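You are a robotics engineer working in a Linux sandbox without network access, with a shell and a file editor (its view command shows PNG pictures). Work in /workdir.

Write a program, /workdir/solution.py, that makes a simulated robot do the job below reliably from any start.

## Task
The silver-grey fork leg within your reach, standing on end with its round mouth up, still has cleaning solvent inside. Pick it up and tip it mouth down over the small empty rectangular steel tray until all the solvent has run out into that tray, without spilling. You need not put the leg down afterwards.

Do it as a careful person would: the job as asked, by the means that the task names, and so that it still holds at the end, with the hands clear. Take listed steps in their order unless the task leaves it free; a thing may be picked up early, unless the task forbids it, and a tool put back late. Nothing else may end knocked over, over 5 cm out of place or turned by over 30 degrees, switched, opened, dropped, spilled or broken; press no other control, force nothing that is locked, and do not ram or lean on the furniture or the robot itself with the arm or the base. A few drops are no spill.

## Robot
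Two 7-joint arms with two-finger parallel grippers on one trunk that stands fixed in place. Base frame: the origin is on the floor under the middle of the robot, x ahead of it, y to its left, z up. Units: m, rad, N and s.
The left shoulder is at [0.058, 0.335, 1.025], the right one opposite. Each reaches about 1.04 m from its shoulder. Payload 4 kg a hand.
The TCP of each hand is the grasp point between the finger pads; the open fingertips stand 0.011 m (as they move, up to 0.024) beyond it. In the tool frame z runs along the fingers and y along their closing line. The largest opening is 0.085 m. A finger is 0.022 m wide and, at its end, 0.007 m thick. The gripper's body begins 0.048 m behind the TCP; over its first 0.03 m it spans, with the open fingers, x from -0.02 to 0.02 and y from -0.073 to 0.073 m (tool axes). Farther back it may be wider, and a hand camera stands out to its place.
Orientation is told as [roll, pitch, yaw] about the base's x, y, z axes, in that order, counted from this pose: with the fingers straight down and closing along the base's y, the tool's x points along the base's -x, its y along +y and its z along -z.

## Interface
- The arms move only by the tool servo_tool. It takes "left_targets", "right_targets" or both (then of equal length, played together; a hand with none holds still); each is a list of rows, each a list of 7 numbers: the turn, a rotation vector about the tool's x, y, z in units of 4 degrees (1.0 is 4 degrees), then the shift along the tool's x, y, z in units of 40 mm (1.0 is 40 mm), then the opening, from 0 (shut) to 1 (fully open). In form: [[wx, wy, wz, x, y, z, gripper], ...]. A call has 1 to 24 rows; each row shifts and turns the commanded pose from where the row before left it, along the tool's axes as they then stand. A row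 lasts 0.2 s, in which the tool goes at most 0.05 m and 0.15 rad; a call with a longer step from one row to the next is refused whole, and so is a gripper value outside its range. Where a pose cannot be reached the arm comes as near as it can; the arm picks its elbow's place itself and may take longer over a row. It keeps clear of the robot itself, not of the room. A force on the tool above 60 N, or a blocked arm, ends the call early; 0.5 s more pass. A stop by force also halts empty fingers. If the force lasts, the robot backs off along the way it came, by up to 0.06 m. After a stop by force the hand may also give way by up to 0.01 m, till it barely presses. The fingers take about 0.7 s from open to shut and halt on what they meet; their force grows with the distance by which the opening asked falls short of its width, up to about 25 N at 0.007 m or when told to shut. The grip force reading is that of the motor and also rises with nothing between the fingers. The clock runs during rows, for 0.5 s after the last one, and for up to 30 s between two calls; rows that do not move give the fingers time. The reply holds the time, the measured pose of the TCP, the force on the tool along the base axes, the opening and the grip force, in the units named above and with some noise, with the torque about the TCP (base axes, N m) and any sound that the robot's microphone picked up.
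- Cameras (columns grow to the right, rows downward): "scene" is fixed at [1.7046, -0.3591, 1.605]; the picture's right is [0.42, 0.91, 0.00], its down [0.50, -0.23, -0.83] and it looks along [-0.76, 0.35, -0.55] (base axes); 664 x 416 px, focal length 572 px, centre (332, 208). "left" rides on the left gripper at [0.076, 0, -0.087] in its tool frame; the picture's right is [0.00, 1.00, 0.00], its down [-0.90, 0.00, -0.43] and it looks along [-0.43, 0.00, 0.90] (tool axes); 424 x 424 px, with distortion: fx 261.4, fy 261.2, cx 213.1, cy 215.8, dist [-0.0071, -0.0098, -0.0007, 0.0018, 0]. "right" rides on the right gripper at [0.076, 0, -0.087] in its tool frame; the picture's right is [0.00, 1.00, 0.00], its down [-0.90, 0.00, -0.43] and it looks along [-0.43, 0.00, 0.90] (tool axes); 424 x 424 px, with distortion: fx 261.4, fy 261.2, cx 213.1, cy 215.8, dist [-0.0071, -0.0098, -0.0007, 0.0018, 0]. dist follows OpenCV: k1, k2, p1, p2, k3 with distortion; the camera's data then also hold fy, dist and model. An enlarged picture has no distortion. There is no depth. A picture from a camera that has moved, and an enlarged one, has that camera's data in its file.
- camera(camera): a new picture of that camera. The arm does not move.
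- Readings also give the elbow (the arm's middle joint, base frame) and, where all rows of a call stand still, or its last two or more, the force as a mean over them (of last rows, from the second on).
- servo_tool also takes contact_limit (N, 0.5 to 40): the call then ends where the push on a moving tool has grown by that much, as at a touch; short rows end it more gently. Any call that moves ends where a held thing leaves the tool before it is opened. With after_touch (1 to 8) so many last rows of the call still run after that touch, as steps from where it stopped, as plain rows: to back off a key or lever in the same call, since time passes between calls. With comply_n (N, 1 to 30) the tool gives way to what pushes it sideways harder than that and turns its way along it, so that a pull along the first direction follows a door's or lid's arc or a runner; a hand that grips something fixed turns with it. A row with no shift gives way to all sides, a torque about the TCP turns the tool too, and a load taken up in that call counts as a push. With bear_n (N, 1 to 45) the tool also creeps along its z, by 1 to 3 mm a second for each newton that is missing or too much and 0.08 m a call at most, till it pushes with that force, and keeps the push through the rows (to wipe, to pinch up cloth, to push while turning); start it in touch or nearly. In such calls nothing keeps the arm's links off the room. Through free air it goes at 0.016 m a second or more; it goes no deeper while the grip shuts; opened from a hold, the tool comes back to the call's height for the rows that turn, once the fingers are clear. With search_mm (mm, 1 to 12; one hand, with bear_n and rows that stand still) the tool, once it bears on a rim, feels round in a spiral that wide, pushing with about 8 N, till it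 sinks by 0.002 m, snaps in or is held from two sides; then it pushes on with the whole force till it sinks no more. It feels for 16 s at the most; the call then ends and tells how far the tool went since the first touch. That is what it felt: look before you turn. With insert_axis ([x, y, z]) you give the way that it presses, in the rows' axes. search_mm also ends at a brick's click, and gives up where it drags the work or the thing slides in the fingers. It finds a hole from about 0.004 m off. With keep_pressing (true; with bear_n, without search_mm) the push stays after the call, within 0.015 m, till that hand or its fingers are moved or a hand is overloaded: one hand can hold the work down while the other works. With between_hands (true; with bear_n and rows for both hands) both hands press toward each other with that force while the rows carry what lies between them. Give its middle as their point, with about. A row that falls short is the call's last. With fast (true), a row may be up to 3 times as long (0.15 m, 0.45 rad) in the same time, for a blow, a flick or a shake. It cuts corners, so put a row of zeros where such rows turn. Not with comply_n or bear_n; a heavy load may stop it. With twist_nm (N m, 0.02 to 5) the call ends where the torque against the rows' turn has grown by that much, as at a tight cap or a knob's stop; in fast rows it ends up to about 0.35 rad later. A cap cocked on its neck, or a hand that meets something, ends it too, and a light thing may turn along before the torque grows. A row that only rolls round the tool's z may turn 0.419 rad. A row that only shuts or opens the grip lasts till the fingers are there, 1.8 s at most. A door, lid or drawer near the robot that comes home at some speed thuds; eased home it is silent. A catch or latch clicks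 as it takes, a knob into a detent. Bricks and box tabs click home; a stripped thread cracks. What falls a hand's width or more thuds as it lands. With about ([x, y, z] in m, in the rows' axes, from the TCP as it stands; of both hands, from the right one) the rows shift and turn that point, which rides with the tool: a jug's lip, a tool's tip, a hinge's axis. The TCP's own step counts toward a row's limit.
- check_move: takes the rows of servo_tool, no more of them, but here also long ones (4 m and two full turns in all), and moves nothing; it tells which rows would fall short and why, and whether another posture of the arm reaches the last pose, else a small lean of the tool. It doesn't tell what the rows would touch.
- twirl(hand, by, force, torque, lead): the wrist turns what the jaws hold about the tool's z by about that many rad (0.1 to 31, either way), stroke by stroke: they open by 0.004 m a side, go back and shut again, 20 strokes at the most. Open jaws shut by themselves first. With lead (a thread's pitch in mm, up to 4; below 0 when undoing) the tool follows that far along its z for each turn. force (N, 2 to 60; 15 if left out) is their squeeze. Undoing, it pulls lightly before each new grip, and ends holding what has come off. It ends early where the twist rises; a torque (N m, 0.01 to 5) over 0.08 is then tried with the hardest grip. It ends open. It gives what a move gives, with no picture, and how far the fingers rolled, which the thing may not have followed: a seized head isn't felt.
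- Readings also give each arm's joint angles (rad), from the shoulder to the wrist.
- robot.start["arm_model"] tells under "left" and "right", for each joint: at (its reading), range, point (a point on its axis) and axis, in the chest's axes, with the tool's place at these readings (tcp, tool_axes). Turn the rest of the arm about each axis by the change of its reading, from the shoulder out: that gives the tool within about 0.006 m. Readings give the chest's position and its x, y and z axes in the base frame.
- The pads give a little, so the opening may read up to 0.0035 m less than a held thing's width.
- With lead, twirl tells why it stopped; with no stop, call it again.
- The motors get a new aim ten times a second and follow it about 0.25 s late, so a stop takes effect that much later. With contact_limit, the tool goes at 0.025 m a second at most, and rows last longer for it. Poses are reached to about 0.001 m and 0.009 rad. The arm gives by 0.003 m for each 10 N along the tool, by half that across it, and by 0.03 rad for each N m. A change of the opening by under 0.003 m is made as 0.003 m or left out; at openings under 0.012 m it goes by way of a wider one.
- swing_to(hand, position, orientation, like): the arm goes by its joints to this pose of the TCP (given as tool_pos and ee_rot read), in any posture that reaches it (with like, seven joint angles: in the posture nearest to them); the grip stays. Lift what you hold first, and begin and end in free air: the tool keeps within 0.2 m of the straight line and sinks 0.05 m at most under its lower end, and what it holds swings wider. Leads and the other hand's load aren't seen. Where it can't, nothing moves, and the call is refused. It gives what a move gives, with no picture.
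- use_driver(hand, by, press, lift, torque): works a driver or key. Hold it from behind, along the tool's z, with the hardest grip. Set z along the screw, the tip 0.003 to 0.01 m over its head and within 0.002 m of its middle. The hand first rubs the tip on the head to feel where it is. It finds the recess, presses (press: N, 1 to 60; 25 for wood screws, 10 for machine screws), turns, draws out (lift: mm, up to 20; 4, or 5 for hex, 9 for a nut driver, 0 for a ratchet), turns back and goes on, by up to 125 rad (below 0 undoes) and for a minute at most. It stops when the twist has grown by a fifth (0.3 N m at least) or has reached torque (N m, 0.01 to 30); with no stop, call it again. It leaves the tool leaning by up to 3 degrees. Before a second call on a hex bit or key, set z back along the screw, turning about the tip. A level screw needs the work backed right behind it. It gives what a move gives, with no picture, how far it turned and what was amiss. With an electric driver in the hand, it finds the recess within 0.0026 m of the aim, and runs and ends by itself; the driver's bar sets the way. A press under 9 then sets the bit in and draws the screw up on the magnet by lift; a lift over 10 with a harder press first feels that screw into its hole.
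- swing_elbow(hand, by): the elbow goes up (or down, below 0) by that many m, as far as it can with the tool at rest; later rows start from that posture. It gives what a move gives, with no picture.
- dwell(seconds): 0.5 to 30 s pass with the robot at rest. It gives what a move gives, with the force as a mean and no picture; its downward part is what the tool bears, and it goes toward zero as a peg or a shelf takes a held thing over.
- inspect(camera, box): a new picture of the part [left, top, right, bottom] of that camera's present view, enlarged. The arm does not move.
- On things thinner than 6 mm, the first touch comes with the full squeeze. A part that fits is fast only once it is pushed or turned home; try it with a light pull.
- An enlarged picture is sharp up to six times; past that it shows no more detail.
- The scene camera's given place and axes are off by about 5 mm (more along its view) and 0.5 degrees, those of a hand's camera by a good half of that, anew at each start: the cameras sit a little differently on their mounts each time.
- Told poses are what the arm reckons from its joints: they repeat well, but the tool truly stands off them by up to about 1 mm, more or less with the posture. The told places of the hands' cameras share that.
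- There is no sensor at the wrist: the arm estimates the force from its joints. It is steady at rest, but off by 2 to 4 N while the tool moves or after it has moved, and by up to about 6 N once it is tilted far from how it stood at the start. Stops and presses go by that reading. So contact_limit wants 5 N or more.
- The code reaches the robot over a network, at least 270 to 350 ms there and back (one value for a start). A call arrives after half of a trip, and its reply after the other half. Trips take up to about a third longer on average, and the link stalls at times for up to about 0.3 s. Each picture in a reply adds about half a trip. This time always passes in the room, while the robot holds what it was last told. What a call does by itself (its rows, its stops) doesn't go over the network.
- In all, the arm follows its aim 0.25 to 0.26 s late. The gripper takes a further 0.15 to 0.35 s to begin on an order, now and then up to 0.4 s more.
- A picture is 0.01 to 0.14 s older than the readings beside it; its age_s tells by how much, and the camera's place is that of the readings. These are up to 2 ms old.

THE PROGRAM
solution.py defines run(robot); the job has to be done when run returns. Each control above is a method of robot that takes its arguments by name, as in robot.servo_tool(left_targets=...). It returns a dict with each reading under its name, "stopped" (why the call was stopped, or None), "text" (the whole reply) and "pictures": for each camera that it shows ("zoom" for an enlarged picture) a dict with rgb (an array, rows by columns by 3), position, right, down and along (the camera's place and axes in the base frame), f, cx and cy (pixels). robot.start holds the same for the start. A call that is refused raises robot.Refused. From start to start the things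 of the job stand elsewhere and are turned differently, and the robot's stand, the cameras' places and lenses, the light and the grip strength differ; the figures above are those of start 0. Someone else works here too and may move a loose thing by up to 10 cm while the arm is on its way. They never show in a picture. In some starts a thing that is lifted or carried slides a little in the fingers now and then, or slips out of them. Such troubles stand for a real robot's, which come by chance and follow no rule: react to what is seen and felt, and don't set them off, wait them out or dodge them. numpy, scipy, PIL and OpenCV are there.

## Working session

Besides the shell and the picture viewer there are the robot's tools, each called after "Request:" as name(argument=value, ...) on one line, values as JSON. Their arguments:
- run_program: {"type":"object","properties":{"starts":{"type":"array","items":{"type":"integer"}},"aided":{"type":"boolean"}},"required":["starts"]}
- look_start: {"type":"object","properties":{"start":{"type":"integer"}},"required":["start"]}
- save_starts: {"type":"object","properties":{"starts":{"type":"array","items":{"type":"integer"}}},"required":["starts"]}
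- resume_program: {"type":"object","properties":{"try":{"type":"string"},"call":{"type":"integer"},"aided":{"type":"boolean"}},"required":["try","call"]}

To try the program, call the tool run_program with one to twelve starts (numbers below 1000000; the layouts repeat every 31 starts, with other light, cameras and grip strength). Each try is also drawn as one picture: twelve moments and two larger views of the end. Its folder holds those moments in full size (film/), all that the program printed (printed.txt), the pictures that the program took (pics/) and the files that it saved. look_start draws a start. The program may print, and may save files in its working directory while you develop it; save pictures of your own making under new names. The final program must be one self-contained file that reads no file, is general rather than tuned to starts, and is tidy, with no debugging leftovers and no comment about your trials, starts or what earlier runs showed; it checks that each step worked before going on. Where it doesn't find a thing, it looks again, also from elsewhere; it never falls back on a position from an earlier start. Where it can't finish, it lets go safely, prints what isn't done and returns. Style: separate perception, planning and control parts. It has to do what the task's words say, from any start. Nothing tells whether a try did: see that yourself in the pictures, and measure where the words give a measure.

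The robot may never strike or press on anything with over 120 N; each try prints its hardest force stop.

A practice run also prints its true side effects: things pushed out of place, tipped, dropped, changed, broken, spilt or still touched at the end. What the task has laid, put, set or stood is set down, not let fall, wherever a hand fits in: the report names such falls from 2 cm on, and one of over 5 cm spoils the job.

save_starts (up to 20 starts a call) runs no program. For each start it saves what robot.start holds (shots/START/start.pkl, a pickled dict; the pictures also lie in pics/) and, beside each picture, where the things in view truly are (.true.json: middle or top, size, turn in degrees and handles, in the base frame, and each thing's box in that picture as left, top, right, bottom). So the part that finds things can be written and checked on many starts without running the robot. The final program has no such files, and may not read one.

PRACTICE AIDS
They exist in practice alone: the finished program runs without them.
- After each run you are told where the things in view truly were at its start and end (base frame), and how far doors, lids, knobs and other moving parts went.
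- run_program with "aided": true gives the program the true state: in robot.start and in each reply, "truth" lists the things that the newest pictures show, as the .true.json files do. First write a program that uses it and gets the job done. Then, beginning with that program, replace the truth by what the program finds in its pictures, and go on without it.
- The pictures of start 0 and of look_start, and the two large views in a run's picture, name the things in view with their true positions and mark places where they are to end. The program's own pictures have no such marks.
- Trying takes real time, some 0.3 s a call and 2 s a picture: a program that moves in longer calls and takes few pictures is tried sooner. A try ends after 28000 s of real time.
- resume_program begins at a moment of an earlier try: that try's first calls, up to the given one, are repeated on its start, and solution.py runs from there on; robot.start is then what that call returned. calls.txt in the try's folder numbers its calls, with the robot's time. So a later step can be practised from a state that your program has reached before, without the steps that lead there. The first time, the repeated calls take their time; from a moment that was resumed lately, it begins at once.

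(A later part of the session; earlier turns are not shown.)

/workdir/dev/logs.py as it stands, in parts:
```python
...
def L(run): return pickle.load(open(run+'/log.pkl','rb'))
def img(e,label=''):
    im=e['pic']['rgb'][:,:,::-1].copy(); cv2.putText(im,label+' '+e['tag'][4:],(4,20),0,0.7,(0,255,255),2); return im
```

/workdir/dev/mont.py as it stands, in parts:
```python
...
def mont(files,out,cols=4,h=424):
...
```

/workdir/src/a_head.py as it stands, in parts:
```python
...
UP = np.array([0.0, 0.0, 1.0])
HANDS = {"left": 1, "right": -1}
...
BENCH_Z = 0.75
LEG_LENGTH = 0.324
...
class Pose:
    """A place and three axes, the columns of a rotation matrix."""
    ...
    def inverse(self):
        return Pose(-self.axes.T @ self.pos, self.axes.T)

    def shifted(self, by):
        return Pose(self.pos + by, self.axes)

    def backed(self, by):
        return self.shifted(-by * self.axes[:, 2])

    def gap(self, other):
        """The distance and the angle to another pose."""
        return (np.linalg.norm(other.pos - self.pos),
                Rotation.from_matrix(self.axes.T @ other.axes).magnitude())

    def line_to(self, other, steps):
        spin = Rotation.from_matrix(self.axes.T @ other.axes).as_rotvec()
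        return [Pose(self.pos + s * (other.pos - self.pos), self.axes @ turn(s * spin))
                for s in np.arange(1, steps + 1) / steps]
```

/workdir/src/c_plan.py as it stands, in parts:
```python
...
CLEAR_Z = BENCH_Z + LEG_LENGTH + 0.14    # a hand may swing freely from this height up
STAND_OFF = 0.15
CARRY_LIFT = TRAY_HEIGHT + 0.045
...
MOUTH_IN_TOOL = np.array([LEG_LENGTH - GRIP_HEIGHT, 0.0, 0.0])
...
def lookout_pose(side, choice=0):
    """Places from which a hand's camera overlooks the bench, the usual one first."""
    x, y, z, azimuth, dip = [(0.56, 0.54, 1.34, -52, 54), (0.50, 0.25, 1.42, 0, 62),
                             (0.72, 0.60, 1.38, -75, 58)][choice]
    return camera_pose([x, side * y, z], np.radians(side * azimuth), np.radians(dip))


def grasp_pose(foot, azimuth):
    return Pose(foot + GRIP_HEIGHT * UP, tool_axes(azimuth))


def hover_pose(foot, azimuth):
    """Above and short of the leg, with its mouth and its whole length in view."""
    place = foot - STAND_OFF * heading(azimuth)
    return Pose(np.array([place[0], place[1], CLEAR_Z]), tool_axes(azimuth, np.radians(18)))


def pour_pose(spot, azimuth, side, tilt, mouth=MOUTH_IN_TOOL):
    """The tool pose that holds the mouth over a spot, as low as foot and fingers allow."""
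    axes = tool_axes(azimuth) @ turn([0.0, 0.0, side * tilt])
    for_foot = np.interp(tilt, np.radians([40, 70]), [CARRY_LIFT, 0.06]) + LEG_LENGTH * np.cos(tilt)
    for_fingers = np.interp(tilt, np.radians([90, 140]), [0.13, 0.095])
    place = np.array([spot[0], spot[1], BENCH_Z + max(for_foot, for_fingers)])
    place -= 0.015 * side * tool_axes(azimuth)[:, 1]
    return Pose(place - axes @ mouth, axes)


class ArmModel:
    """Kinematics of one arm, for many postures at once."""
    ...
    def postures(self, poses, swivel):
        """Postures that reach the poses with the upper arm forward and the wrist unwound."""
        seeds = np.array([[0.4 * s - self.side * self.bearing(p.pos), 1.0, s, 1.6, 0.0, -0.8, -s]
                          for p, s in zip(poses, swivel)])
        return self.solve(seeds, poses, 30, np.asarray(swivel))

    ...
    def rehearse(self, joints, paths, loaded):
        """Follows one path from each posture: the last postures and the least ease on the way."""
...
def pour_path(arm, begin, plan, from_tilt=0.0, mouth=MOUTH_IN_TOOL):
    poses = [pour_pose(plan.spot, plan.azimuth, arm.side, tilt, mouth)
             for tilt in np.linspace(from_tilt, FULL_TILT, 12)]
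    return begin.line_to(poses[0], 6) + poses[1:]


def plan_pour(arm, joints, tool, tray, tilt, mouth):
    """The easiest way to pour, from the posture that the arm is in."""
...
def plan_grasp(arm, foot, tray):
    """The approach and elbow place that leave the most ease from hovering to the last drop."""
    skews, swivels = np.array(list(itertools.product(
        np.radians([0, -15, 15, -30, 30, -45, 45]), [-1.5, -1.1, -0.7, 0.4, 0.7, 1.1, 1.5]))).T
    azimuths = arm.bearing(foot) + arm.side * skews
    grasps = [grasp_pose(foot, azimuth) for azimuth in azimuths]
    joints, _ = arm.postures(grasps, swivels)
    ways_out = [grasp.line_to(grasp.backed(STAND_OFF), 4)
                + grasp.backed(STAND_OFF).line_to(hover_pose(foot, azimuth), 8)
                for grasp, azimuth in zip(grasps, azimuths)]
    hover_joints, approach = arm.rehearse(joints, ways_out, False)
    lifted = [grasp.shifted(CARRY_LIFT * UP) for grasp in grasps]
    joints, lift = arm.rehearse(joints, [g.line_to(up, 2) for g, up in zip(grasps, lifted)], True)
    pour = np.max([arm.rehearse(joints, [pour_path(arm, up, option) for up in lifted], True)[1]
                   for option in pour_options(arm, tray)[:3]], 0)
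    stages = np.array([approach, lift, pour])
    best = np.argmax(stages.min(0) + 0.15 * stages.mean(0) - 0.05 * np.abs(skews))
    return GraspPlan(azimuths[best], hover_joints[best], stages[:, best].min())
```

```bash
cd /workdir; python3 - <<'EOF'
s=open('src/c_plan.py').read()
s=s.replace("for_foot = np.interp(tilt, np.radians([40, 70]), [CARRY_LIFT, 0.06]) + LEG_LENGTH * np.cos(tilt)","for_foot = CARRY_LIFT + LEG_LENGTH * np.cos(tilt)")
s=s.replace("def hover_pose(",'''def lift_path(grasp):
    """Straight off the bench, then up and a little toward the shoulder."""
    return [grasp.shifted(0.012 * UP), grasp.backed(0.03).shifted(CARRY_LIFT * UP)]


def hover_pose(''')
s=s.replace("""    lifted = [grasp.shifted(CARRY_LIFT * UP) for grasp in grasps]
    joints, lift = arm.rehearse(joints, [g.line_to(up, 2) for g, up in zip(grasps, lifted)], True)
    pour = np.max([arm.rehearse(joints, [pour_path(arm, up, option) for up in lifted], True)[1]
""","""    lifts = [lift_path(grasp) for grasp in grasps]
    joints, lift = arm.rehearse(joints, lifts, True)
    pour = np.max([arm.rehearse(joints, [pour_path(arm, up[-1], option) for up in lifts], True)[1]
""")
open('src/c_plan.py','w').write(s)
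EOF
cat > src/d_rig.py <<'EOF'
# ------------------------------------------------------------------- control

FINGERS_DOWN = np.diag([-1.0, 1.0, -1.0])
ROW_TURN, ROW_SHIFT, ROW_SECONDS, MOST_ROWS = np.radians(4), 0.04, 0.2, 24


class Rig:
    """The robot's controls, in terms of poses in the base frame."""

    def __init__(self, robot):
        self.robot = robot
        self.state = dict(robot.start)
        self.grip = {hand: 1.0 for hand in HANDS}

    def call(self, control, **arguments):
        reply = getattr(self.robot, control)(**arguments)
        self.state.update(reply)
        return reply

    def tool(self, hand):
        axes = Rotation.from_euler("xyz", self.state[f"{hand}_ee_rot"]).as_matrix() @ FINGERS_DOWN
        return Pose(np.array(self.state[f"{hand}_tool_pos"]), axes)

    def joints(self, hand):
        return np.array(self.state[f"{hand}_joint angles"])

    def opening(self, hand):
        return self.state[f"{hand}_opening"]

    def is_at(self, hand, goal, within):
        distance, angle = self.tool(hand).gap(goal)
        return distance < within and angle < 6 * within

    def picture(self, camera):
        return self.call("camera", camera=camera)["pictures"][camera]

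    def follow(self, hand, waypoints, speed=0.15, spin=0.5, **options):
        """Goes through the waypoints, at most so many m/s and rad/s. False if it was stopped."""
        poses, last = [], self.tool(hand)
        for waypoint in waypoints:
            distance, angle = last.gap(waypoint)
            seconds = max(distance / speed, angle / spin)
            poses += last.line_to(waypoint, max(1, int(np.ceil(seconds / ROW_SECONDS - 0.2))))
            last = waypoint
        for first in range(0, len(poses), MOST_ROWS):
            chunk = [self.tool(hand)] + poses[first:first + MOST_ROWS]
            if first and not self.is_at(hand, poses[first - 1], 0.01):
                return False
            steps = [a.inverse() @ b for a, b in zip(chunk, chunk[1:])]
            rows = [[*(Rotation.from_matrix(step.axes).as_rotvec() / ROW_TURN).tolist(),
                     *(step.pos / ROW_SHIFT).tolist(), self.grip[hand]] for step in steps]
            if self.call("servo_tool", **{f"{hand}_targets": rows}, **options)["stopped"]:
                return False
        return True

    def swing(self, hand, goal, joints):
        with warnings.catch_warnings():
            warnings.simplefilter("ignore")    # a level tool lies in the angles' gimbal lock
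            angles = Rotation.from_matrix(goal.axes @ FINGERS_DOWN).as_euler("xyz")
        self.call("swing_to", hand=hand, position=goal.pos.tolist(),
                  orientation=angles.tolist(), like=joints.tolist())

    def set_grip(self, hand, opening):
        self.grip[hand] = opening
        self.call("servo_tool", **{f"{hand}_targets": [[0, 0, 0, 0, 0, 0, opening]]})


EOF
cat > dev/recorder.py <<'EOF'


import pickle as _pickle


class Recorder:
    """Development only: logs each call with its pictures and the truth."""
    def __init__(self, robot):
        self._r = robot; self.Refused = robot.Refused; self.start = robot.start
        self.T = {}; self.log = []; self.tag = 'start'; self.lines = []; self.read = {}
        self._note('start', robot.start)
    def _note(self, name, r):
        for t in r.get('truth', []):
            if t['name'] in ('fork leg', 'small steel tray'): self.T[t['name']] = t
        self.read.update({k: v for k, v in r.items() if k.startswith(('left_', 'right_', 'time'))})
        for cam, pic in r.get('pictures', {}).items():
            self.log.append(dict(tag='cam ' + self.tag, name=cam, pic=pic, truth=dict(self.T), read=dict(self.read)))
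        extra = [l for l in r['text'].split('\n') if not l.startswith(('left_', 'right_', 'chest', 'time_s', 'left joints', 'right joints', 'taken'))]
        self.lines.append(dict(call=name, tag=self.tag, read=dict(self.read), truth=dict(self.T), extra=extra, stopped=r.get('stopped')))
    def __getattr__(self, name):
        def call(**kw):
            r = getattr(self._r, name)(**kw); self._note(name, r); return r
        return call
    def save(self):
        _pickle.dump(self.log, open('log.pkl', 'wb')); _pickle.dump(self.lines, open('lines.pkl', 'wb'))
EOF
cat > dev/aided_job.py <<'EOF'


def run(robot):
    rec = Recorder(robot)
    try: job(rec)
    finally: rec.save()


def job(rec):
    rig = Rig(rec); arms = {h: ArmModel(rec.start, h) for h in HANDS}
    def leg():
        t = rec.T['fork leg']; y = np.radians(t['yaw'])
        return np.array([t['centre'][0] - 0.003 * np.sin(y), t['centre'][1] + 0.003 * np.cos(y), BENCH_Z])
    def tray(): return np.array([*rec.T['small steel tray']['centre'][:2], BENCH_Z])
    def look(tag, *cams):
        rec.tag = tag
        for c in cams: rig.picture(c)
    for h in HANDS:
        t = rig.tool(h); rig.follow(h, [t.shifted((CLEAR_Z - t.pos[2]) * UP)], speed=0.2)
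    for h in HANDS:
        g = lookout_pose(HANDS[h]); q, e = arms[h].postures([g], [-0.7]); rig.swing(h, g, q[0])
    look('survey', 'left', 'right', 'scene')
    hand = None
    for attempt in range(3):
        foot = leg()
        plans = {h: plan_grasp(arms[h], foot, tray()) for h in ([hand] if hand else HANDS)}
        hand = max(plans, key=lambda h: plans[h].ease); plan = plans[hand]; arm = arms[hand]; other = 'left' if hand == 'right' else 'right'
        rec.tag = 'tohover'; rig.swing(hand, hover_pose(foot, plan.azimuth), plan.hover_joints)
        print(hand, 'ease %.2f' % plan.ease, 'posture err %.2f' % np.abs(rig.joints(hand) - plan.hover_joints).max(), end='; ')
        look('hover', hand, 'scene')
        if np.linalg.norm(leg() - foot) > 0.004: print('MOVED at hover'); continue
        g = grasp_pose(foot, plan.azimuth); ok = True
        for back in (STAND_OFF, 0.07, 0.0):
            rec.tag = 'topre%g' % back; rig.follow(hand, [g.backed(back)])
            look('pre%g' % back, *((hand, 'scene', other) if back > 0.1 else (hand,)))
            if np.linalg.norm(leg() - foot) > 0.004:
                print('MOVED at', back); rig.follow(hand, [g.backed(STAND_OFF), hover_pose(foot, plan.azimuth)]); ok = False; break
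        if ok: break
    rec.tag = 'close'; rig.set_grip(hand, 0.0); look('closed', hand)
    rec.tag = 'lift'; rig.follow(hand, lift_path(g), speed=0.06); look('lifted', hand, other, 'scene')
    t0 = tray(); pp = plan_pour(arm, rig.joints(hand), rig.tool(hand), t0, 0.0, MOUTH_IN_TOOL)
    pose = lambda a: pour_pose(pp.spot + tray() - t0, pp.azimuth, arm.side, np.radians(a))
    rec.tag = 'carry'; rig.follow(hand, [pose(0)], speed=0.1); look('carried', hand, other, 'scene')
    a = 0
    for a1, st in [(45, 4), (70, 3), (84, 1.2), (96, 1), (155, 3.5)]:
        rec.tag = 'tilting%d' % a1
        ok = rig.follow(hand, [pose(x) for x in np.linspace(a, a1, int(np.ceil((a1 - a) / st)) + 1)[1:]]); a = a1
        if not ok or not rig.is_at(hand, pose(a), 0.006): print('SHORT', a, np.round(rig.tool(hand).gap(pose(a)), 3), end='; ')
        look('tilt%d' % a, hand, other, 'scene')
        if rig.opening(hand) < 0.02: print('LOST'); return
    rec.tag = 'dwell'; rig.call('dwell', seconds=3); look('end', other)
EOF
cat src/a_head.py src/c_plan.py src/d_rig.py dev/recorder.py dev/aided_job.py > solution.py; python3 -c "import solution"
```

```text
(no output)
```

Request:
run_program(starts=[2,3,9,10,11,12], aided=true)

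```text
start 2: the program ran to its end; ended at 92 s after 50 calls; force stops 0; side effects: none; picture: runs/006_start2/film.png
truly, at the start (base frame, m): fork leg middle [0.968, 0.066, 0.912], turned 120.0 degrees; small steel tray middle [0.828, -0.193, 0.766], turned -179.0 degrees
truly, at the end (base frame, m): fork leg middle [0.879, -0.124, 0.997], turned 179.0 degrees; small steel tray middle [0.828, -0.193, 0.766], turned -179.0 degrees; wrench battery release key middle [1.063, -0.156, 0.783], turned to -0.0 degrees (shut 0.0, open 12.0); wrench battery middle [1.092, -0.11, 0.784], turned -133.0 degrees; wrench trigger middle [1.155, -0.202, 0.783], slid to -0.0 (shut 0.0, open 0.007); wrench direction switch middle [1.183, -0.197, 0.783], slid to 0.0 (shut 0.0, open 0.003); wrench anvil middle [1.134, -0.314, 0.781], turned to 0.0 degrees (shut 0.0, open 360.0); impact wrench middle [1.163, -0.2, 0.783], turned -133.0 degrees; green cloth middle [0.937, -0.456, 0.762], its own corners [[0.846, -0.48, 0.751], [0.924, -0.532, 0.751], [0.991, -0.422, 0.751], [0.833, -0.425, 0.751]], 46% lying open
truly, parts that move: wrench battery release key turns from 0 (shut) to 12 (open) degrees: -0 at the start, -0 to -0 on the way, -0 at the end; wrench trigger slides from 0 (shut) to 7 (open) mm: -0 at the start, -0 to -0 on the way, -0 at the end; wrench direction switch slides from 0 (shut) to 3 (open) mm: 0 at the start, 0 to 0 on the way, 0 at the end; wrench anvil turns from 0 (shut) to 360 (open) degrees: 0 at the start, 0 to 0 on the way, 0 at the end
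left ease -0.03 posture err 0.07;

start 3: the program ran to its end; ended at 86 s after 50 calls; force stops 0; side effects: none; picture: runs/006_start3/film.png
truly, at the start (base frame, m): fork leg middle [0.703, 0.11, 0.912], turned 135.0 degrees; small steel tray middle [0.769, -0.194, 0.766], turned -161.0 degrees
truly, at the end (base frame, m): fork leg middle [0.771, -0.28, 0.998], turned -71.0 degrees; small steel tray middle [0.769, -0.194, 0.766], turned -161.0 degrees; wrench battery release key middle [0.963, -0.156, 0.783], turned to -0.0 degrees (shut 0.0, open 12.0); green cloth middle [0.837, -0.456, 0.762], its own corners [[0.746, -0.48, 0.751], [0.824, -0.532, 0.751], [0.891, -0.422, 0.751], [0.733, -0.425, 0.751]], 46% lying open; wrench battery middle [0.992, -0.11, 0.784], turned -133.0 degrees; wrench anvil middle [1.034, -0.314, 0.781], turned to 0.0 degrees (shut 0.0, open 360.0); wrench trigger middle [1.055, -0.202, 0.783], slid to -0.0 (shut 0.0, open 0.007); wrench direction switch middle [1.083, -0.197, 0.783], slid to 0.0 (shut 0.0, open 0.003); impact wrench middle [1.063, -0.2, 0.783], turned -133.0 degrees
truly, parts that move: wrench battery release key turns from 0 (shut) to 12 (open) degrees: -0 at the start, -0 to -0 on the way, -0 at the end; wrench trigger slides from 0 (shut) to 7 (open) mm: -0 at the start, -0 to -0 on the way, -0 at the end; wrench anvil turns from 0 (shut) to 360 (open) degrees: 0 at the start, 0 to 0 on the way, 0 at the end; wrench direction switch slides from 0 (shut) to 3 (open) mm: 0 at the start, 0 to 0 on the way, 0 at the end
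right ease 1.00 posture err 0.03;

start 9: the program ran to its end; ended at 99 s after 50 calls; force stops 0; side effects: none; picture: runs/006_start9/film.png
truly, at the start (base frame, m): fork leg middle [0.849, 0.383, 0.912], turned 40.0 degrees; small steel tray middle [0.817, -0.123, 0.766], turned 5.0 degrees
truly, at the end (base frame, m): fork leg middle [0.847, -0.04, 1.0], turned -19.0 degrees; small steel tray middle [0.817, -0.123, 0.766], turned 5.0 degrees; wrench battery release key middle [1.013, -0.106, 0.783], turned to -0.0 degrees (shut 0.0, open 12.0); wrench battery middle [1.042, -0.06, 0.784], turned -133.0 degrees; wrench trigger middle [1.105, -0.152, 0.783], slid to -0.0 (shut 0.0, open 0.007); impact wrench middle [1.113, -0.15, 0.783], turned -133.0 degrees; wrench anvil middle [1.084, -0.264, 0.781], turned to 0.0 degrees (shut 0.0, open 360.0); green cloth middle [0.887, -0.406, 0.762], its own corners [[0.796, -0.43, 0.751], [0.874, -0.482, 0.751], [0.941, -0.372, 0.751], [0.783, -0.375, 0.751]], 46% lying open
truly, parts that move: wrench battery release key turns from 0 (shut) to 12 (open) degrees: -0 at the start, -0 to -0 on the way, -0 at the end; wrench trigger slides from 0 (shut) to 7 (open) mm: -0 at the start, -0 to -0 on the way, -0 at the end; wrench anvil turns from 0 (shut) to 360 (open) degrees: 0 at the start, 0 to 0 on the way, 0 at the end; wrench direction switch slides from 0 (shut) to 3 (open) mm: 0 at the start, 0 to 0 on the way, 0 at the end
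left ease 0.59 posture err 0.04;

start 10: the program ran to its end; ended at 89 s after 50 calls; force stops 0; side effects: none; picture: runs/006_start10/film.png
truly, at the start (base frame, m): fork leg middle [0.767, 0.288, 0.912], turned 178.0 degrees; small steel tray middle [0.787, -0.044, 0.766], turned -178.0 degrees
truly, at the end (base frame, m): fork leg middle [0.806, 0.044, 1.003], turned 131.0 degrees; small steel tray middle [0.787, -0.044, 0.766], turned -177.0 degrees; wrench battery release key middle [1.013, -0.106, 0.783], turned to -0.0 degrees (shut 0.0, open 12.0); wrench battery middle [1.042, -0.059, 0.784], turned -133.0 degrees; wrench trigger middle [1.105, -0.152, 0.783], slid to -0.0 (shut 0.0, open 0.007); impact wrench middle [1.113, -0.15, 0.783], turned -133.0 degrees; wrench anvil middle [1.084, -0.264, 0.781], turned to 0.0 degrees (shut 0.0, open 360.0)
truly, parts that move: wrench battery release key turns from 0 (shut) to 12 (open) degrees: -0 at the start, -0 to -0 on the way, -0 at the end; wrench trigger slides from 0 (shut) to 7 (open) mm: -0 at the start, -0 to -0 on the way, -0 at the end; wrench anvil turns from 0 (shut) to 360 (open) degrees: 0 at the start, 0 to 0 on the way, 0 at the end; wrench direction switch slides from 0 (shut) to 3 (open) mm: 0 at the start, 0 to 0 on the way, 0 at the end
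left ease 1.00 posture err 0.05;

start 11: the program ran to its end; ended at 96 s after 50 calls; force stops 0; side effects: none; picture: runs/006_start11/film.png
truly, at the start (base frame, m): fork leg middle [0.915, 0.054, 0.912], turned 159.0 degrees; small steel tray middle [0.818, -0.166, 0.766], turned 85.0 degrees
truly, at the end (base frame, m): fork leg middle [0.824, -0.248, 0.989], turned -145.0 degrees; small steel tray middle [0.818, -0.166, 0.766], turned 85.0 degrees; wrench battery release key middle [1.013, -0.156, 0.783], turned to -0.0 degrees (shut 0.0, open 12.0); green cloth middle [0.887, -0.456, 0.762], its own corners [[0.796, -0.48, 0.751], [0.874, -0.532, 0.751], [0.941, -0.422, 0.751], [0.783, -0.425, 0.751]], 46% lying open; wrench battery middle [1.042, -0.11, 0.784], turned -133.0 degrees; wrench anvil middle [1.084, -0.314, 0.781], turned to 0.0 degrees (shut 0.0, open 360.0); wrench trigger middle [1.105, -0.202, 0.783], slid to -0.0 (shut 0.0, open 0.007); wrench direction switch middle [1.133, -0.197, 0.783], slid to 0.0 (shut 0.0, open 0.003); impact wrench middle [1.113, -0.2, 0.783], turned -133.0 degrees
truly, parts that move: wrench battery release key turns from 0 (shut) to 12 (open) degrees: -0 at the start, -0 to -0 on the way, -0 at the end; wrench trigger slides from 0 (shut) to 7 (open) mm: -0 at the start, -0 to -0 on the way, -0 at the end; wrench direction switch slides from 0 (shut) to 3 (open) mm: 0 at the start, 0 to 0 on the way, 0 at the end; wrench anvil turns from 0 (shut) to 360 (open) degrees: 0 at the start, 0 to 0 on the way, 0 at the end
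right ease 0.12 posture err 0.02;

start 12: the program ran to its end; ended at 98 s after 50 calls; force stops 0; side effects: none; picture: runs/006_start12/film.png
truly, at the start (base frame, m): fork leg middle [0.913, 0.051, 0.912], turned -64.0 degrees; small steel tray middle [0.802, -0.221, 0.766], turned 113.0 degrees
truly, at the end (base frame, m): fork leg middle [0.838, -0.146, 0.992], turned 7.0 degrees; small steel tray middle [0.802, -0.221, 0.766], turned 113.0 degrees; wrench battery release key middle [1.013, -0.206, 0.783], turned to -0.0 degrees (shut 0.0, open 12.0); wrench battery middle [1.042, -0.16, 0.784], turned -133.0 degrees; wrench trigger middle [1.105, -0.252, 0.783], slid to -0.0 (shut 0.0, open 0.007); wrench direction switch middle [1.133, -0.247, 0.783], slid to 0.0 (shut 0.0, open 0.003); impact wrench middle [1.113, -0.25, 0.783], turned -133.0 degrees; wrench anvil middle [1.084, -0.364, 0.781], turned to 0.0 degrees (shut 0.0, open 360.0); green cloth middle [0.887, -0.506, 0.762], its own corners [[0.796, -0.53, 0.751], [0.874, -0.582, 0.751], [0.941, -0.472, 0.751], [0.783, -0.475, 0.751]], 46% lying open
truly, parts that move: wrench battery release key turns from 0 (shut) to 12 (open) degrees: -0 at the start, -0 to -0 on the way, -0 at the end; wrench trigger slides from 0 (shut) to 7 (open) mm: -0 at the start, -0 to -0 on the way, -0 at the end; wrench direction switch slides from 0 (shut) to 3 (open) mm: 0 at the start, 0 to 0 on the way, 0 at the end; wrench anvil turns from 0 (shut) to 360 (open) degrees: 0 at the start, 0 to 0 on the way, 0 at the end
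left ease 0.12 posture err 0.07;
```

```bash
cd /workdir; ls; ls runs; cat src/a_head.py src/c_plan.py
```

```text
dev
pics
runs
shots
solution.py
src
start0
002_start0
003_start0
004_start0
005_start1
005_start2
005_start3
005_start4
005_start5
005_start6
005_start7
005_start8
006_start10
006_start11
006_start12
006_start2
006_start3
006_start9
"""Pick up the fork leg and drain its solvent into the small steel tray.

Perception fits edge models of the leg and of the tray to the camera pictures.
Planning picks a hand, an approach and an arm posture that carry through the whole job.
Control moves the arms, and checks each step before it takes the next.
"""
import itertools
import warnings
from dataclasses import dataclass

import cv2
import numpy as np
from scipy.spatial.transform import Rotation

UP = np.array([0.0, 0.0, 1.0])
HANDS = {"left": 1, "right": -1}

# The workplace and the two things, in metres. Heights on the leg count from its foot.
BENCH_Z = 0.75
LEG_LENGTH = 0.324
NECK_RADIUS = 0.019
CUP_RADIUS = 0.0245
BORE_RADIUS = 0.0185
GRIP_HEIGHT = 0.1965
TRAY_HALF = np.array([0.1025, 0.1405])
TRAY_HEIGHT = 0.033


class Trouble(Exception):
    """A step did not work."""


def unit(v):
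    return v / np.linalg.norm(v, axis=-1, keepdims=True)


def turn(rotvec):
    return Rotation.from_rotvec(rotvec).as_matrix()


def heading(angle):
    return np.array([np.cos(angle), np.sin(angle), 0.0])


@dataclass
class Pose:
    """A place and three axes, the columns of a rotation matrix."""
    pos: np.ndarray
    axes: np.ndarray

    def __matmul__(self, other):
        return Pose(self.pos + self.axes @ other.pos, self.axes @ other.axes)

    def inverse(self):
        return Pose(-self.axes.T @ self.pos, self.axes.T)

    def shifted(self, by):
        return Pose(self.pos + by, self.axes)

    def backed(self, by):
        return self.shifted(-by * self.axes[:, 2])

    def gap(self, other):
        """The distance and the angle to another pose."""
        return (np.linalg.norm(other.pos - self.pos),
                Rotation.from_matrix(self.axes.T @ other.axes).magnitude())

    def line_to(self, other, steps):
        spin = Rotation.from_matrix(self.axes.T @ other.axes).as_rotvec()
        return [Pose(self.pos + s * (other.pos - self.pos), self.axes @ turn(s * spin))
                for s in np.arange(1, steps + 1) / steps]


# ------------------------------------------------------------------ planning

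CAMERA_IN_TOOL = np.array([0.076, 0.0, -0.087])
CAMERA_DIP = np.radians(25.5)
CLEAR_Z = BENCH_Z + LEG_LENGTH + 0.14    # a hand may swing freely from this height up
STAND_OFF = 0.15
CARRY_LIFT = TRAY_HEIGHT + 0.045
FULL_TILT = np.radians(155)
SHOULDER_TORQUE = 34.0                   # N m that the shoulder bears, by the masses below
# Mass in kg, the stretch it sits on (upper arm, forearm, hand) and how far along it.
ARM_MASSES = [(2.32, 0, 0.51), (0.93, 1, 0.25), (0.68, 1, 0.86), (0.68, 2, 0.14),
              (0.50, 2, 0.44), (1.05, 2, 0.72), (0.62, 2, 1.0)]
MOUTH_IN_TOOL = np.array([LEG_LENGTH - GRIP_HEIGHT, 0.0, 0.0])


def tool_axes(azimuth, dip=0.0):
    """Fingers along the azimuth and dipped below level, with the camera on top."""
    z = np.cos(dip) * heading(azimuth) - np.sin(dip) * UP
    y = heading(azimuth - np.pi / 2)
    return np.column_stack([np.cross(y, z), y, z])


def camera_pose(place, azimuth, dip):
    """The tool pose that puts its camera at a place, looking that way."""
    axes = tool_axes(azimuth, dip - CAMERA_DIP)
    return Pose(np.asarray(place) - axes @ CAMERA_IN_TOOL, axes)


def lookout_pose(side, choice=0):
    """Places from which a hand's camera overlooks the bench, the usual one first."""
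    x, y, z, azimuth, dip = [(0.56, 0.54, 1.34, -52, 54), (0.50, 0.25, 1.42, 0, 62),
                             (0.72, 0.60, 1.38, -75, 58)][choice]
    return camera_pose([x, side * y, z], np.radians(side * azimuth), np.radians(dip))


def grasp_pose(foot, azimuth):
    return Pose(foot + GRIP_HEIGHT * UP, tool_axes(azimuth))


def lift_path(grasp):
    """Straight off the bench, then up and a little toward the shoulder."""
    return [grasp.shifted(0.012 * UP), grasp.backed(0.03).shifted(CARRY_LIFT * UP)]


def hover_pose(foot, azimuth):
    """Above and short of the leg, with its mouth and its whole length in view."""
    place = foot - STAND_OFF * heading(azimuth)
    return Pose(np.array([place[0], place[1], CLEAR_Z]), tool_axes(azimuth, np.radians(18)))


def pour_pose(spot, azimuth, side, tilt, mouth=MOUTH_IN_TOOL):
    """The tool pose that holds the mouth over a spot, as low as foot and fingers allow."""
    axes = tool_axes(azimuth) @ turn([0.0, 0.0, side * tilt])
    for_foot = CARRY_LIFT + LEG_LENGTH * np.cos(tilt)
    for_fingers = np.interp(tilt, np.radians([90, 140]), [0.13, 0.095])
    place = np.array([spot[0], spot[1], BENCH_Z + max(for_foot, for_fingers)])
    place -= 0.015 * side * tool_axes(azimuth)[:, 1]
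    return Pose(place - axes @ mouth, axes)


class ArmModel:
    """Kinematics of one arm, for many postures at once."""

    def __init__(self, start, hand):
        model = start["arm_model"][hand]
        chest = Pose(np.array(start["chest position"]), np.array(start["chest axes"]).T)
        self.side = HANDS[hand]
        self.zero = np.array(model["at"])
        self.low, self.high = np.array(model["range"]).T
        self.points = np.array(model["point"]) @ chest.axes.T + chest.pos
        self.axes = unit(np.array(model["axis"]) @ chest.axes.T)
        self.tool = chest @ Pose(np.array(model["tcp"]), np.array(model["tool_axes"]).T)
        self.shoulder = self.points[1]

    def bearing(self, place):
        return np.arctan2(place[1] - self.shoulder[1], place[0] - self.shoulder[0])

    def reach(self, place):
        return np.linalg.norm(place[:2] - self.shoulder[:2])

    def forward(self, joints):
        """The tool's place and axes, and a point on each joint's axis with that axis."""
        spin = np.tile(np.eye(3), (len(joints), 1, 1))
        shift = np.zeros((len(joints), 3))
        points, axes = [], []
        for point, axis, angle in zip(self.points, self.axes, (joints - self.zero).T):
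            points.append(spin @ point + shift)
            axes.append(spin @ axis)
            spin = spin @ turn(np.outer(angle, axis))
            shift = points[-1] - spin @ point
        return (spin @ self.tool.pos + shift, spin @ self.tool.axes,
                np.stack(points, 1), np.stack(axes, 1))

    def solve(self, joints, poses, rounds=3, swivel=None):
        """Moves each posture to its pose by the least joint motion, as the arm does.

        With swivel, the third joint, which sets the elbow's place, is drawn to that angle.
        """
        pos, axes = np.array([p.pos for p in poses]), np.array([p.axes for p in poses])
        for _ in range(rounds):
            at, frame, points, hinges = self.forward(joints)
            twist = Rotation.from_matrix(axes @ frame.transpose(0, 2, 1)).as_rotvec()
            error = np.hstack([pos - at, 0.3 * twist])
            jac = np.concatenate([np.cross(hinges, at[:, None] - points), 0.3 * hinges], 2)
            if swivel is not None:
                error = np.hstack([error, 0.05 * (swivel - joints[:, 2])[:, None]])
                jac = np.concatenate([jac, np.zeros((len(joints), 7, 1))], 2)
                jac[:, 2, 6] = 0.05
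            normal = jac.transpose(0, 2, 1) @ jac + 3e-4 * np.eye(jac.shape[2])
            step = (jac @ np.linalg.solve(normal, error[..., None]))[..., 0]
            step /= np.maximum(1.0, np.abs(step).max(1, keepdims=True) / 0.4)
            joints = np.clip(joints + step, self.low, self.high)
        return joints, np.linalg.norm(error[:, :6], axis=1)

    def postures(self, poses, swivel):
        """Postures that reach the poses with the upper arm forward and the wrist unwound."""
        seeds = np.array([[0.4 * s - self.side * self.bearing(p.pos), 1.0, s, 1.6, 0.0, -0.8, -s]
                          for p, s in zip(poses, swivel)])
        return self.solve(seeds, poses, 30, np.asarray(swivel))

    def ease(self, joints, loaded):
        """How far postures keep from every limit: below 0 is bad, 1 is comfortable."""
        at, _, points, hinges = self.forward(joints)
        knots = [points[:, 1], points[:, 3], points[:, 5], at]
        moment = sum(mass * (knots[k] + part * (knots[k + 1] - knots[k]) - knots[0])
                     for mass, k, part in (ARM_MASSES if loaded else ARM_MASSES[:-1]))
        torque = np.abs(np.sum(np.cross(moment, 9.81 * UP) * hinges[:, 1], 1))
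        elbow = knots[1]
        margins = [(SHOULDER_TORQUE - torque) / 3.0,
                   np.minimum(joints - self.low, self.high - joints).min(1) / 0.45,
                   (joints[:, 1] - 0.1) / 0.3,
                   (-joints[:, 5] - 0.1) / 0.3,
                   (elbow[:, 2] - BENCH_Z - 0.12) / 0.08,
                   (np.linalg.norm(elbow[:, :2], axis=1) - 0.2) / 0.1]
        return np.minimum(np.min(margins, 0), 1.0)

    def rehearse(self, joints, paths, loaded):
        """Follows one path from each posture: the last postures and the least ease on the way."""
        least = np.ones(len(joints))
        for poses in zip(*paths):
            joints, error = self.solve(joints, poses)
            least = np.minimum(least, np.minimum(self.ease(joints, loaded), 1.5 - error / 0.004))
        return joints, least


@dataclass
class GraspPlan:
    azimuth: float
    hover_joints: np.ndarray
    ease: float


@dataclass
class PourPlan:
    azimuth: float
    spot: np.ndarray


def pour_options(arm, tray):
    """Ways to pour, the best first; a spot short of the tray's middle spares a stretched arm."""
    bearing = arm.bearing(tray)
    return [PourPlan(bearing + arm.side * np.radians(skew), tray - short * heading(bearing))
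            for short in (0.0, 0.025) for skew in (12, 24, 0)]


def pour_path(arm, begin, plan, from_tilt=0.0, mouth=MOUTH_IN_TOOL):
    poses = [pour_pose(plan.spot, plan.azimuth, arm.side, tilt, mouth)
             for tilt in np.linspace(from_tilt, FULL_TILT, 12)]
    return begin.line_to(poses[0], 6) + poses[1:]


def plan_pour(arm, joints, tool, tray, tilt, mouth):
    """The easiest way to pour, from the posture that the arm is in."""
    options = pour_options(arm, tray)
    paths = [pour_path(arm, tool, option, tilt, mouth) for option in options]
    _, ease = arm.rehearse(np.tile(joints, (len(options), 1)), paths, True)
    off_middle = np.array([np.linalg.norm(option.spot - tray) for option in options])
    return options[np.argmax(np.minimum(ease, 0.6) - 8 * off_middle)]


def plan_grasp(arm, foot, tray):
    """The approach and elbow place that leave the most ease from hovering to the last drop."""
    skews, swivels = np.array(list(itertools.product(
        np.radians([0, -15, 15, -30, 30, -45, 45]), [-1.5, -1.1, -0.7, 0.4, 0.7, 1.1, 1.5]))).T
    azimuths = arm.bearing(foot) + arm.side * skews
    grasps = [grasp_pose(foot, azimuth) for azimuth in azimuths]
    joints, _ = arm.postures(grasps, swivels)
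    ways_out = [grasp.line_to(grasp.backed(STAND_OFF), 4)
                + grasp.backed(STAND_OFF).line_to(hover_pose(foot, azimuth), 8)
                for grasp, azimuth in zip(grasps, azimuths)]
    hover_joints, approach = arm.rehearse(joints, ways_out, False)
    lifts = [lift_path(grasp) for grasp in grasps]
    joints, lift = arm.rehearse(joints, lifts, True)
    pour = np.max([arm.rehearse(joints, [pour_path(arm, up[-1], option) for up in lifts], True)[1]
                   for option in pour_options(arm, tray)[:3]], 0)
    stages = np.array([approach, lift, pour])
    best = np.argmax(stages.min(0) + 0.15 * stages.mean(0) - 0.05 * np.abs(skews))
    return GraspPlan(azimuths[best], hover_joints[best], stages[:, best].min())
```

```bash
cd /workdir; cat src/d_rig.py dev/recorder.py dev/aided_job.py dev/mont.py dev/logs.py dev/cam.py
```

```text
# ------------------------------------------------------------------- control

FINGERS_DOWN = np.diag([-1.0, 1.0, -1.0])
ROW_TURN, ROW_SHIFT, ROW_SECONDS, MOST_ROWS = np.radians(4), 0.04, 0.2, 24


class Rig:
    """The robot's controls, in terms of poses in the base frame."""

    def __init__(self, robot):
        self.robot = robot
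        self.state = dict(robot.start)
        self.grip = {hand: 1.0 for hand in HANDS}

    def call(self, control, **arguments):
        reply = getattr(self.robot, control)(**arguments)
        self.state.update(reply)
        return reply

    def tool(self, hand):
        axes = Rotation.from_euler("xyz", self.state[f"{hand}_ee_rot"]).as_matrix() @ FINGERS_DOWN
        return Pose(np.array(self.state[f"{hand}_tool_pos"]), axes)

    def joints(self, hand):
        return np.array(self.state[f"{hand}_joint angles"])

    def opening(self, hand):
        return self.state[f"{hand}_opening"]

    def is_at(self, hand, goal, within):
        distance, angle = self.tool(hand).gap(goal)
        return distance < within and angle < 6 * within

    def picture(self, camera):
        return self.call("camera", camera=camera)["pictures"][camera]

    def follow(self, hand, waypoints, speed=0.15, spin=0.5, **options):
        """Goes through the waypoints, at most so many m/s and rad/s. False if it was stopped."""
        poses, last = [], self.tool(hand)
        for waypoint in waypoints:
            distance, angle = last.gap(waypoint)
            seconds = max(distance / speed, angle / spin)
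            poses += last.line_to(waypoint, max(1, int(np.ceil(seconds / ROW_SECONDS - 0.2))))
            last = waypoint
        for first in range(0, len(poses), MOST_ROWS):
            chunk = [self.tool(hand)] + poses[first:first + MOST_ROWS]
            if first and not self.is_at(hand, poses[first - 1], 0.01):
                return False
            steps = [a.inverse() @ b for a, b in zip(chunk, chunk[1:])]
            rows = [[*(Rotation.from_matrix(step.axes).as_rotvec() / ROW_TURN).tolist(),
                     *(step.pos / ROW_SHIFT).tolist(), self.grip[hand]] for step in steps]
            if self.call("servo_tool", **{f"{hand}_targets": rows}, **options)["stopped"]:
                return False
        return True

    def swing(self, hand, goal, joints):
        with warnings.catch_warnings():
            warnings.simplefilter("ignore")    # a level tool lies in the angles' gimbal lock
            angles = Rotation.from_matrix(goal.axes @ FINGERS_DOWN).as_euler("xyz")
        self.call("swing_to", hand=hand, position=goal.pos.tolist(),
                  orientation=angles.tolist(), like=joints.tolist())

    def set_grip(self, hand, opening):
        self.grip[hand] = opening
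        self.call("servo_tool", **{f"{hand}_targets": [[0, 0, 0, 0, 0, 0, opening]]})




import pickle as _pickle


class Recorder:
    """Development only: logs each call with its pictures and the truth."""
    def __init__(self, robot):
        self._r = robot; self.Refused = robot.Refused; self.start = robot.start
        self.T = {}; self.log = []; self.tag = 'start'; self.lines = []; self.read = {}
        self._note('start', robot.start)
    def _note(self, name, r):
        for t in r.get('truth', []):
            if t['name'] in ('fork leg', 'small steel tray'): self.T[t['name']] = t
        self.read.update({k: v for k, v in r.items() if k.startswith(('left_', 'right_', 'time'))})
        for cam, pic in r.get('pictures', {}).items():
            self.log.append(dict(tag='cam ' + self.tag, name=cam, pic=pic, truth=dict(self.T), read=dict(self.read)))
        extra = [l for l in r['text'].split('\n') if not l.startswith(('left_', 'right_', 'chest', 'time_s', 'left joints', 'right joints', 'taken'))]
        self.lines.append(dict(call=name, tag=self.tag, read=dict(self.read), truth=dict(self.T), extra=extra, stopped=r.get('stopped')))
    def __getattr__(self, name):
        def call(**kw):
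            r = getattr(self._r, name)(**kw); self._note(name, r); return r
        return call
    def save(self):
        _pickle.dump(self.log, open('log.pkl', 'wb')); _pickle.dump(self.lines, open('lines.pkl', 'wb'))


def run(robot):
    rec = Recorder(robot)
    try: job(rec)
    finally: rec.save()


def job(rec):
    rig = Rig(rec); arms = {h: ArmModel(rec.start, h) for h in HANDS}
    def leg():
        t = rec.T['fork leg']; y = np.radians(t['yaw'])
        return np.array([t['centre'][0] - 0.003 * np.sin(y), t['centre'][1] + 0.003 * np.cos(y), BENCH_Z])
    def tray(): return np.array([*rec.T['small steel tray']['centre'][:2], BENCH_Z])
    def look(tag, *cams):
        rec.tag = tag
        for c in cams: rig.picture(c)
    for h in HANDS:
        t = rig.tool(h); rig.follow(h, [t.shifted((CLEAR_Z - t.pos[2]) * UP)], speed=0.2)
    for h in HANDS:
        g = lookout_pose(HANDS[h]); q, e = arms[h].postures([g], [-0.7]); rig.swing(h, g, q[0])
    look('survey', 'left', 'right', 'scene')
    hand = None
    for attempt in range(3):
        foot = leg()
        plans = {h: plan_grasp(arms[h], foot, tray()) for h in ([hand] if hand else HANDS)}
        hand = max(plans, key=lambda h: plans[h].ease); plan = plans[hand]; arm = arms[hand]; other = 'left' if hand == 'right' else 'right'
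        rec.tag = 'tohover'; rig.swing(hand, hover_pose(foot, plan.azimuth), plan.hover_joints)
        print(hand, 'ease %.2f' % plan.ease, 'posture err %.2f' % np.abs(rig.joints(hand) - plan.hover_joints).max(), end='; ')
        look('hover', hand, 'scene')
        if np.linalg.norm(leg() - foot) > 0.004: print('MOVED at hover'); continue
        g = grasp_pose(foot, plan.azimuth); ok = True
        for back in (STAND_OFF, 0.07, 0.0):
            rec.tag = 'topre%g' % back; rig.follow(hand, [g.backed(back)])
            look('pre%g' % back, *((hand, 'scene', other) if back > 0.1 else (hand,)))
            if np.linalg.norm(leg() - foot) > 0.004:
                print('MOVED at', back); rig.follow(hand, [g.backed(STAND_OFF), hover_pose(foot, plan.azimuth)]); ok = False; break
        if ok: break
    rec.tag = 'close'; rig.set_grip(hand, 0.0); look('closed', hand)
    rec.tag = 'lift'; rig.follow(hand, lift_path(g), speed=0.06); look('lifted', hand, other, 'scene')
    t0 = tray(); pp = plan_pour(arm, rig.joints(hand), rig.tool(hand), t0, 0.0, MOUTH_IN_TOOL)
    pose = lambda a: pour_pose(pp.spot + tray() - t0, pp.azimuth, arm.side, np.radians(a))
    rec.tag = 'carry'; rig.follow(hand, [pose(0)], speed=0.1); look('carried', hand, other, 'scene')
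    a = 0
    for a1, st in [(45, 4), (70, 3), (84, 1.2), (96, 1), (155, 3.5)]:
        rec.tag = 'tilting%d' % a1
        ok = rig.follow(hand, [pose(x) for x in np.linspace(a, a1, int(np.ceil((a1 - a) / st)) + 1)[1:]]); a = a1
        if not ok or not rig.is_at(hand, pose(a), 0.006): print('SHORT', a, np.round(rig.tool(hand).gap(pose(a)), 3), end='; ')
        look('tilt%d' % a, hand, other, 'scene')
        if rig.opening(hand) < 0.02: print('LOST'); return
    rec.tag = 'dwell'; rig.call('dwell', seconds=3); look('end', other)
import sys, cv2, numpy as np, os
def mont(files,out,cols=4,h=424):
    ims=[]
    for f in files:
        im=cv2.imread(f) if isinstance(f,str) else f
        im=cv2.resize(im,(int(im.shape[1]*h/im.shape[0]),h),interpolation=cv2.INTER_AREA if im.shape[0]>h else cv2.INTER_CUBIC)
        if isinstance(f,str): cv2.putText(im,os.path.basename(f)[:-4],(4,14),0,0.45,(0,255,255),1)
        ims.append(im)
    rows=[np.hstack(ims[i:i+cols]) for i in range(0,len(ims),cols)]
    W=max(r.shape[1] for r in rows)
    cv2.imwrite(out,np.vstack([np.pad(r,((0,0),(0,W-r.shape[1]),(0,0))) for r in rows]))
if __name__=='__main__':
    mont(sys.argv[4:],sys.argv[1],int(sys.argv[2]),int(sys.argv[3]))
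import pickle,glob,cv2,numpy as np
from mont import mont
def L(run): return pickle.load(open(run+'/log.pkl','rb'))
def img(e,label=''):
    im=e['pic']['rgb'][:,:,::-1].copy(); cv2.putText(im,label+' '+e['tag'][4:],(4,20),0,0.7,(0,255,255),2); return im
import json, cv2, numpy as np
def load(f):
    f=f[:-4] if f.endswith('.png') else f
    c=json.load(open(f+'.json')); c={k:(np.array(v) if isinstance(v,list) else v) for k,v in c.items()}
    c['rgb']=cv2.imread(f+'.png')[:,:,::-1].copy(); return c
def proj(c,P):
    d=np.asarray(P,float)-c['position']; z=d@c['along']; x=d@c['right']/z; y=d@c['down']/z
    if 'dist' in c:
        k1,k2,p1,p2,k3=c['dist']; r=x*x+y*y; g=1+k1*r+k2*r*r+k3*r**3
        x,y=x*g+2*p1*x*y+p2*(r+2*x*x), y*g+p1*(r+2*y*y)+2*p2*x*y
    return np.stack([c['cx']+c['f']*x,c['cy']+c.get('fy',c['f'])*y],-1)
```

```bash
cd /workdir/dev; python -c "
from logs import *
log=L('../runs/006_start3')
for e in log: print(e['tag'],e['name'],end=' | ')
print(log[5]['pic'].keys(), log[5]['truth'])
mont([img(e,e['name'][0]) for e in log if e['name']!='scene'][2:],'../pics/m1.png',6,300)
"
```

```text
cam start scene | cam start right | cam start left | cam survey left | cam survey right | cam survey scene | cam hover right | cam hover scene | cam pre0.15 right | cam pre0.15 scene | cam pre0.15 left | cam pre0.07 right | cam pre0 right | cam closed right | cam lifted right | cam lifted left | cam lifted scene | cam carried right | cam carried left | cam carried scene | cam tilt45 right | cam tilt45 left | cam tilt45 scene | cam tilt70 right | cam tilt70 left | cam tilt70 scene | cam tilt84 right | cam tilt84 left | cam tilt84 scene | cam tilt96 right | cam tilt96 left | cam tilt96 scene | cam tilt155 right | cam tilt155 left | cam tilt155 scene | cam end left | dict_keys(['position',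 'right', 'down', 'along', 'f', 'cx', 'cy', 'age_s', 'rgb']) {'fork leg': {'name': 'fork leg', 'centre': [0.703, 0.11, 0.912], 'size': [0.049, 0.088, 0.324], 'yaw': 135.0, 'tilt': 0, 'foot_top_z': [0.75, 1.074]}, 'small steel tray': {'name': 'small steel tray', 'centre': [0.769, -0.194, 0.766], 'size': [0.205, 0.281, 0.033], 'yaw': -161.0, 'tilt': 0, 'foot_top_z': [0.75, 0.783]}}
```

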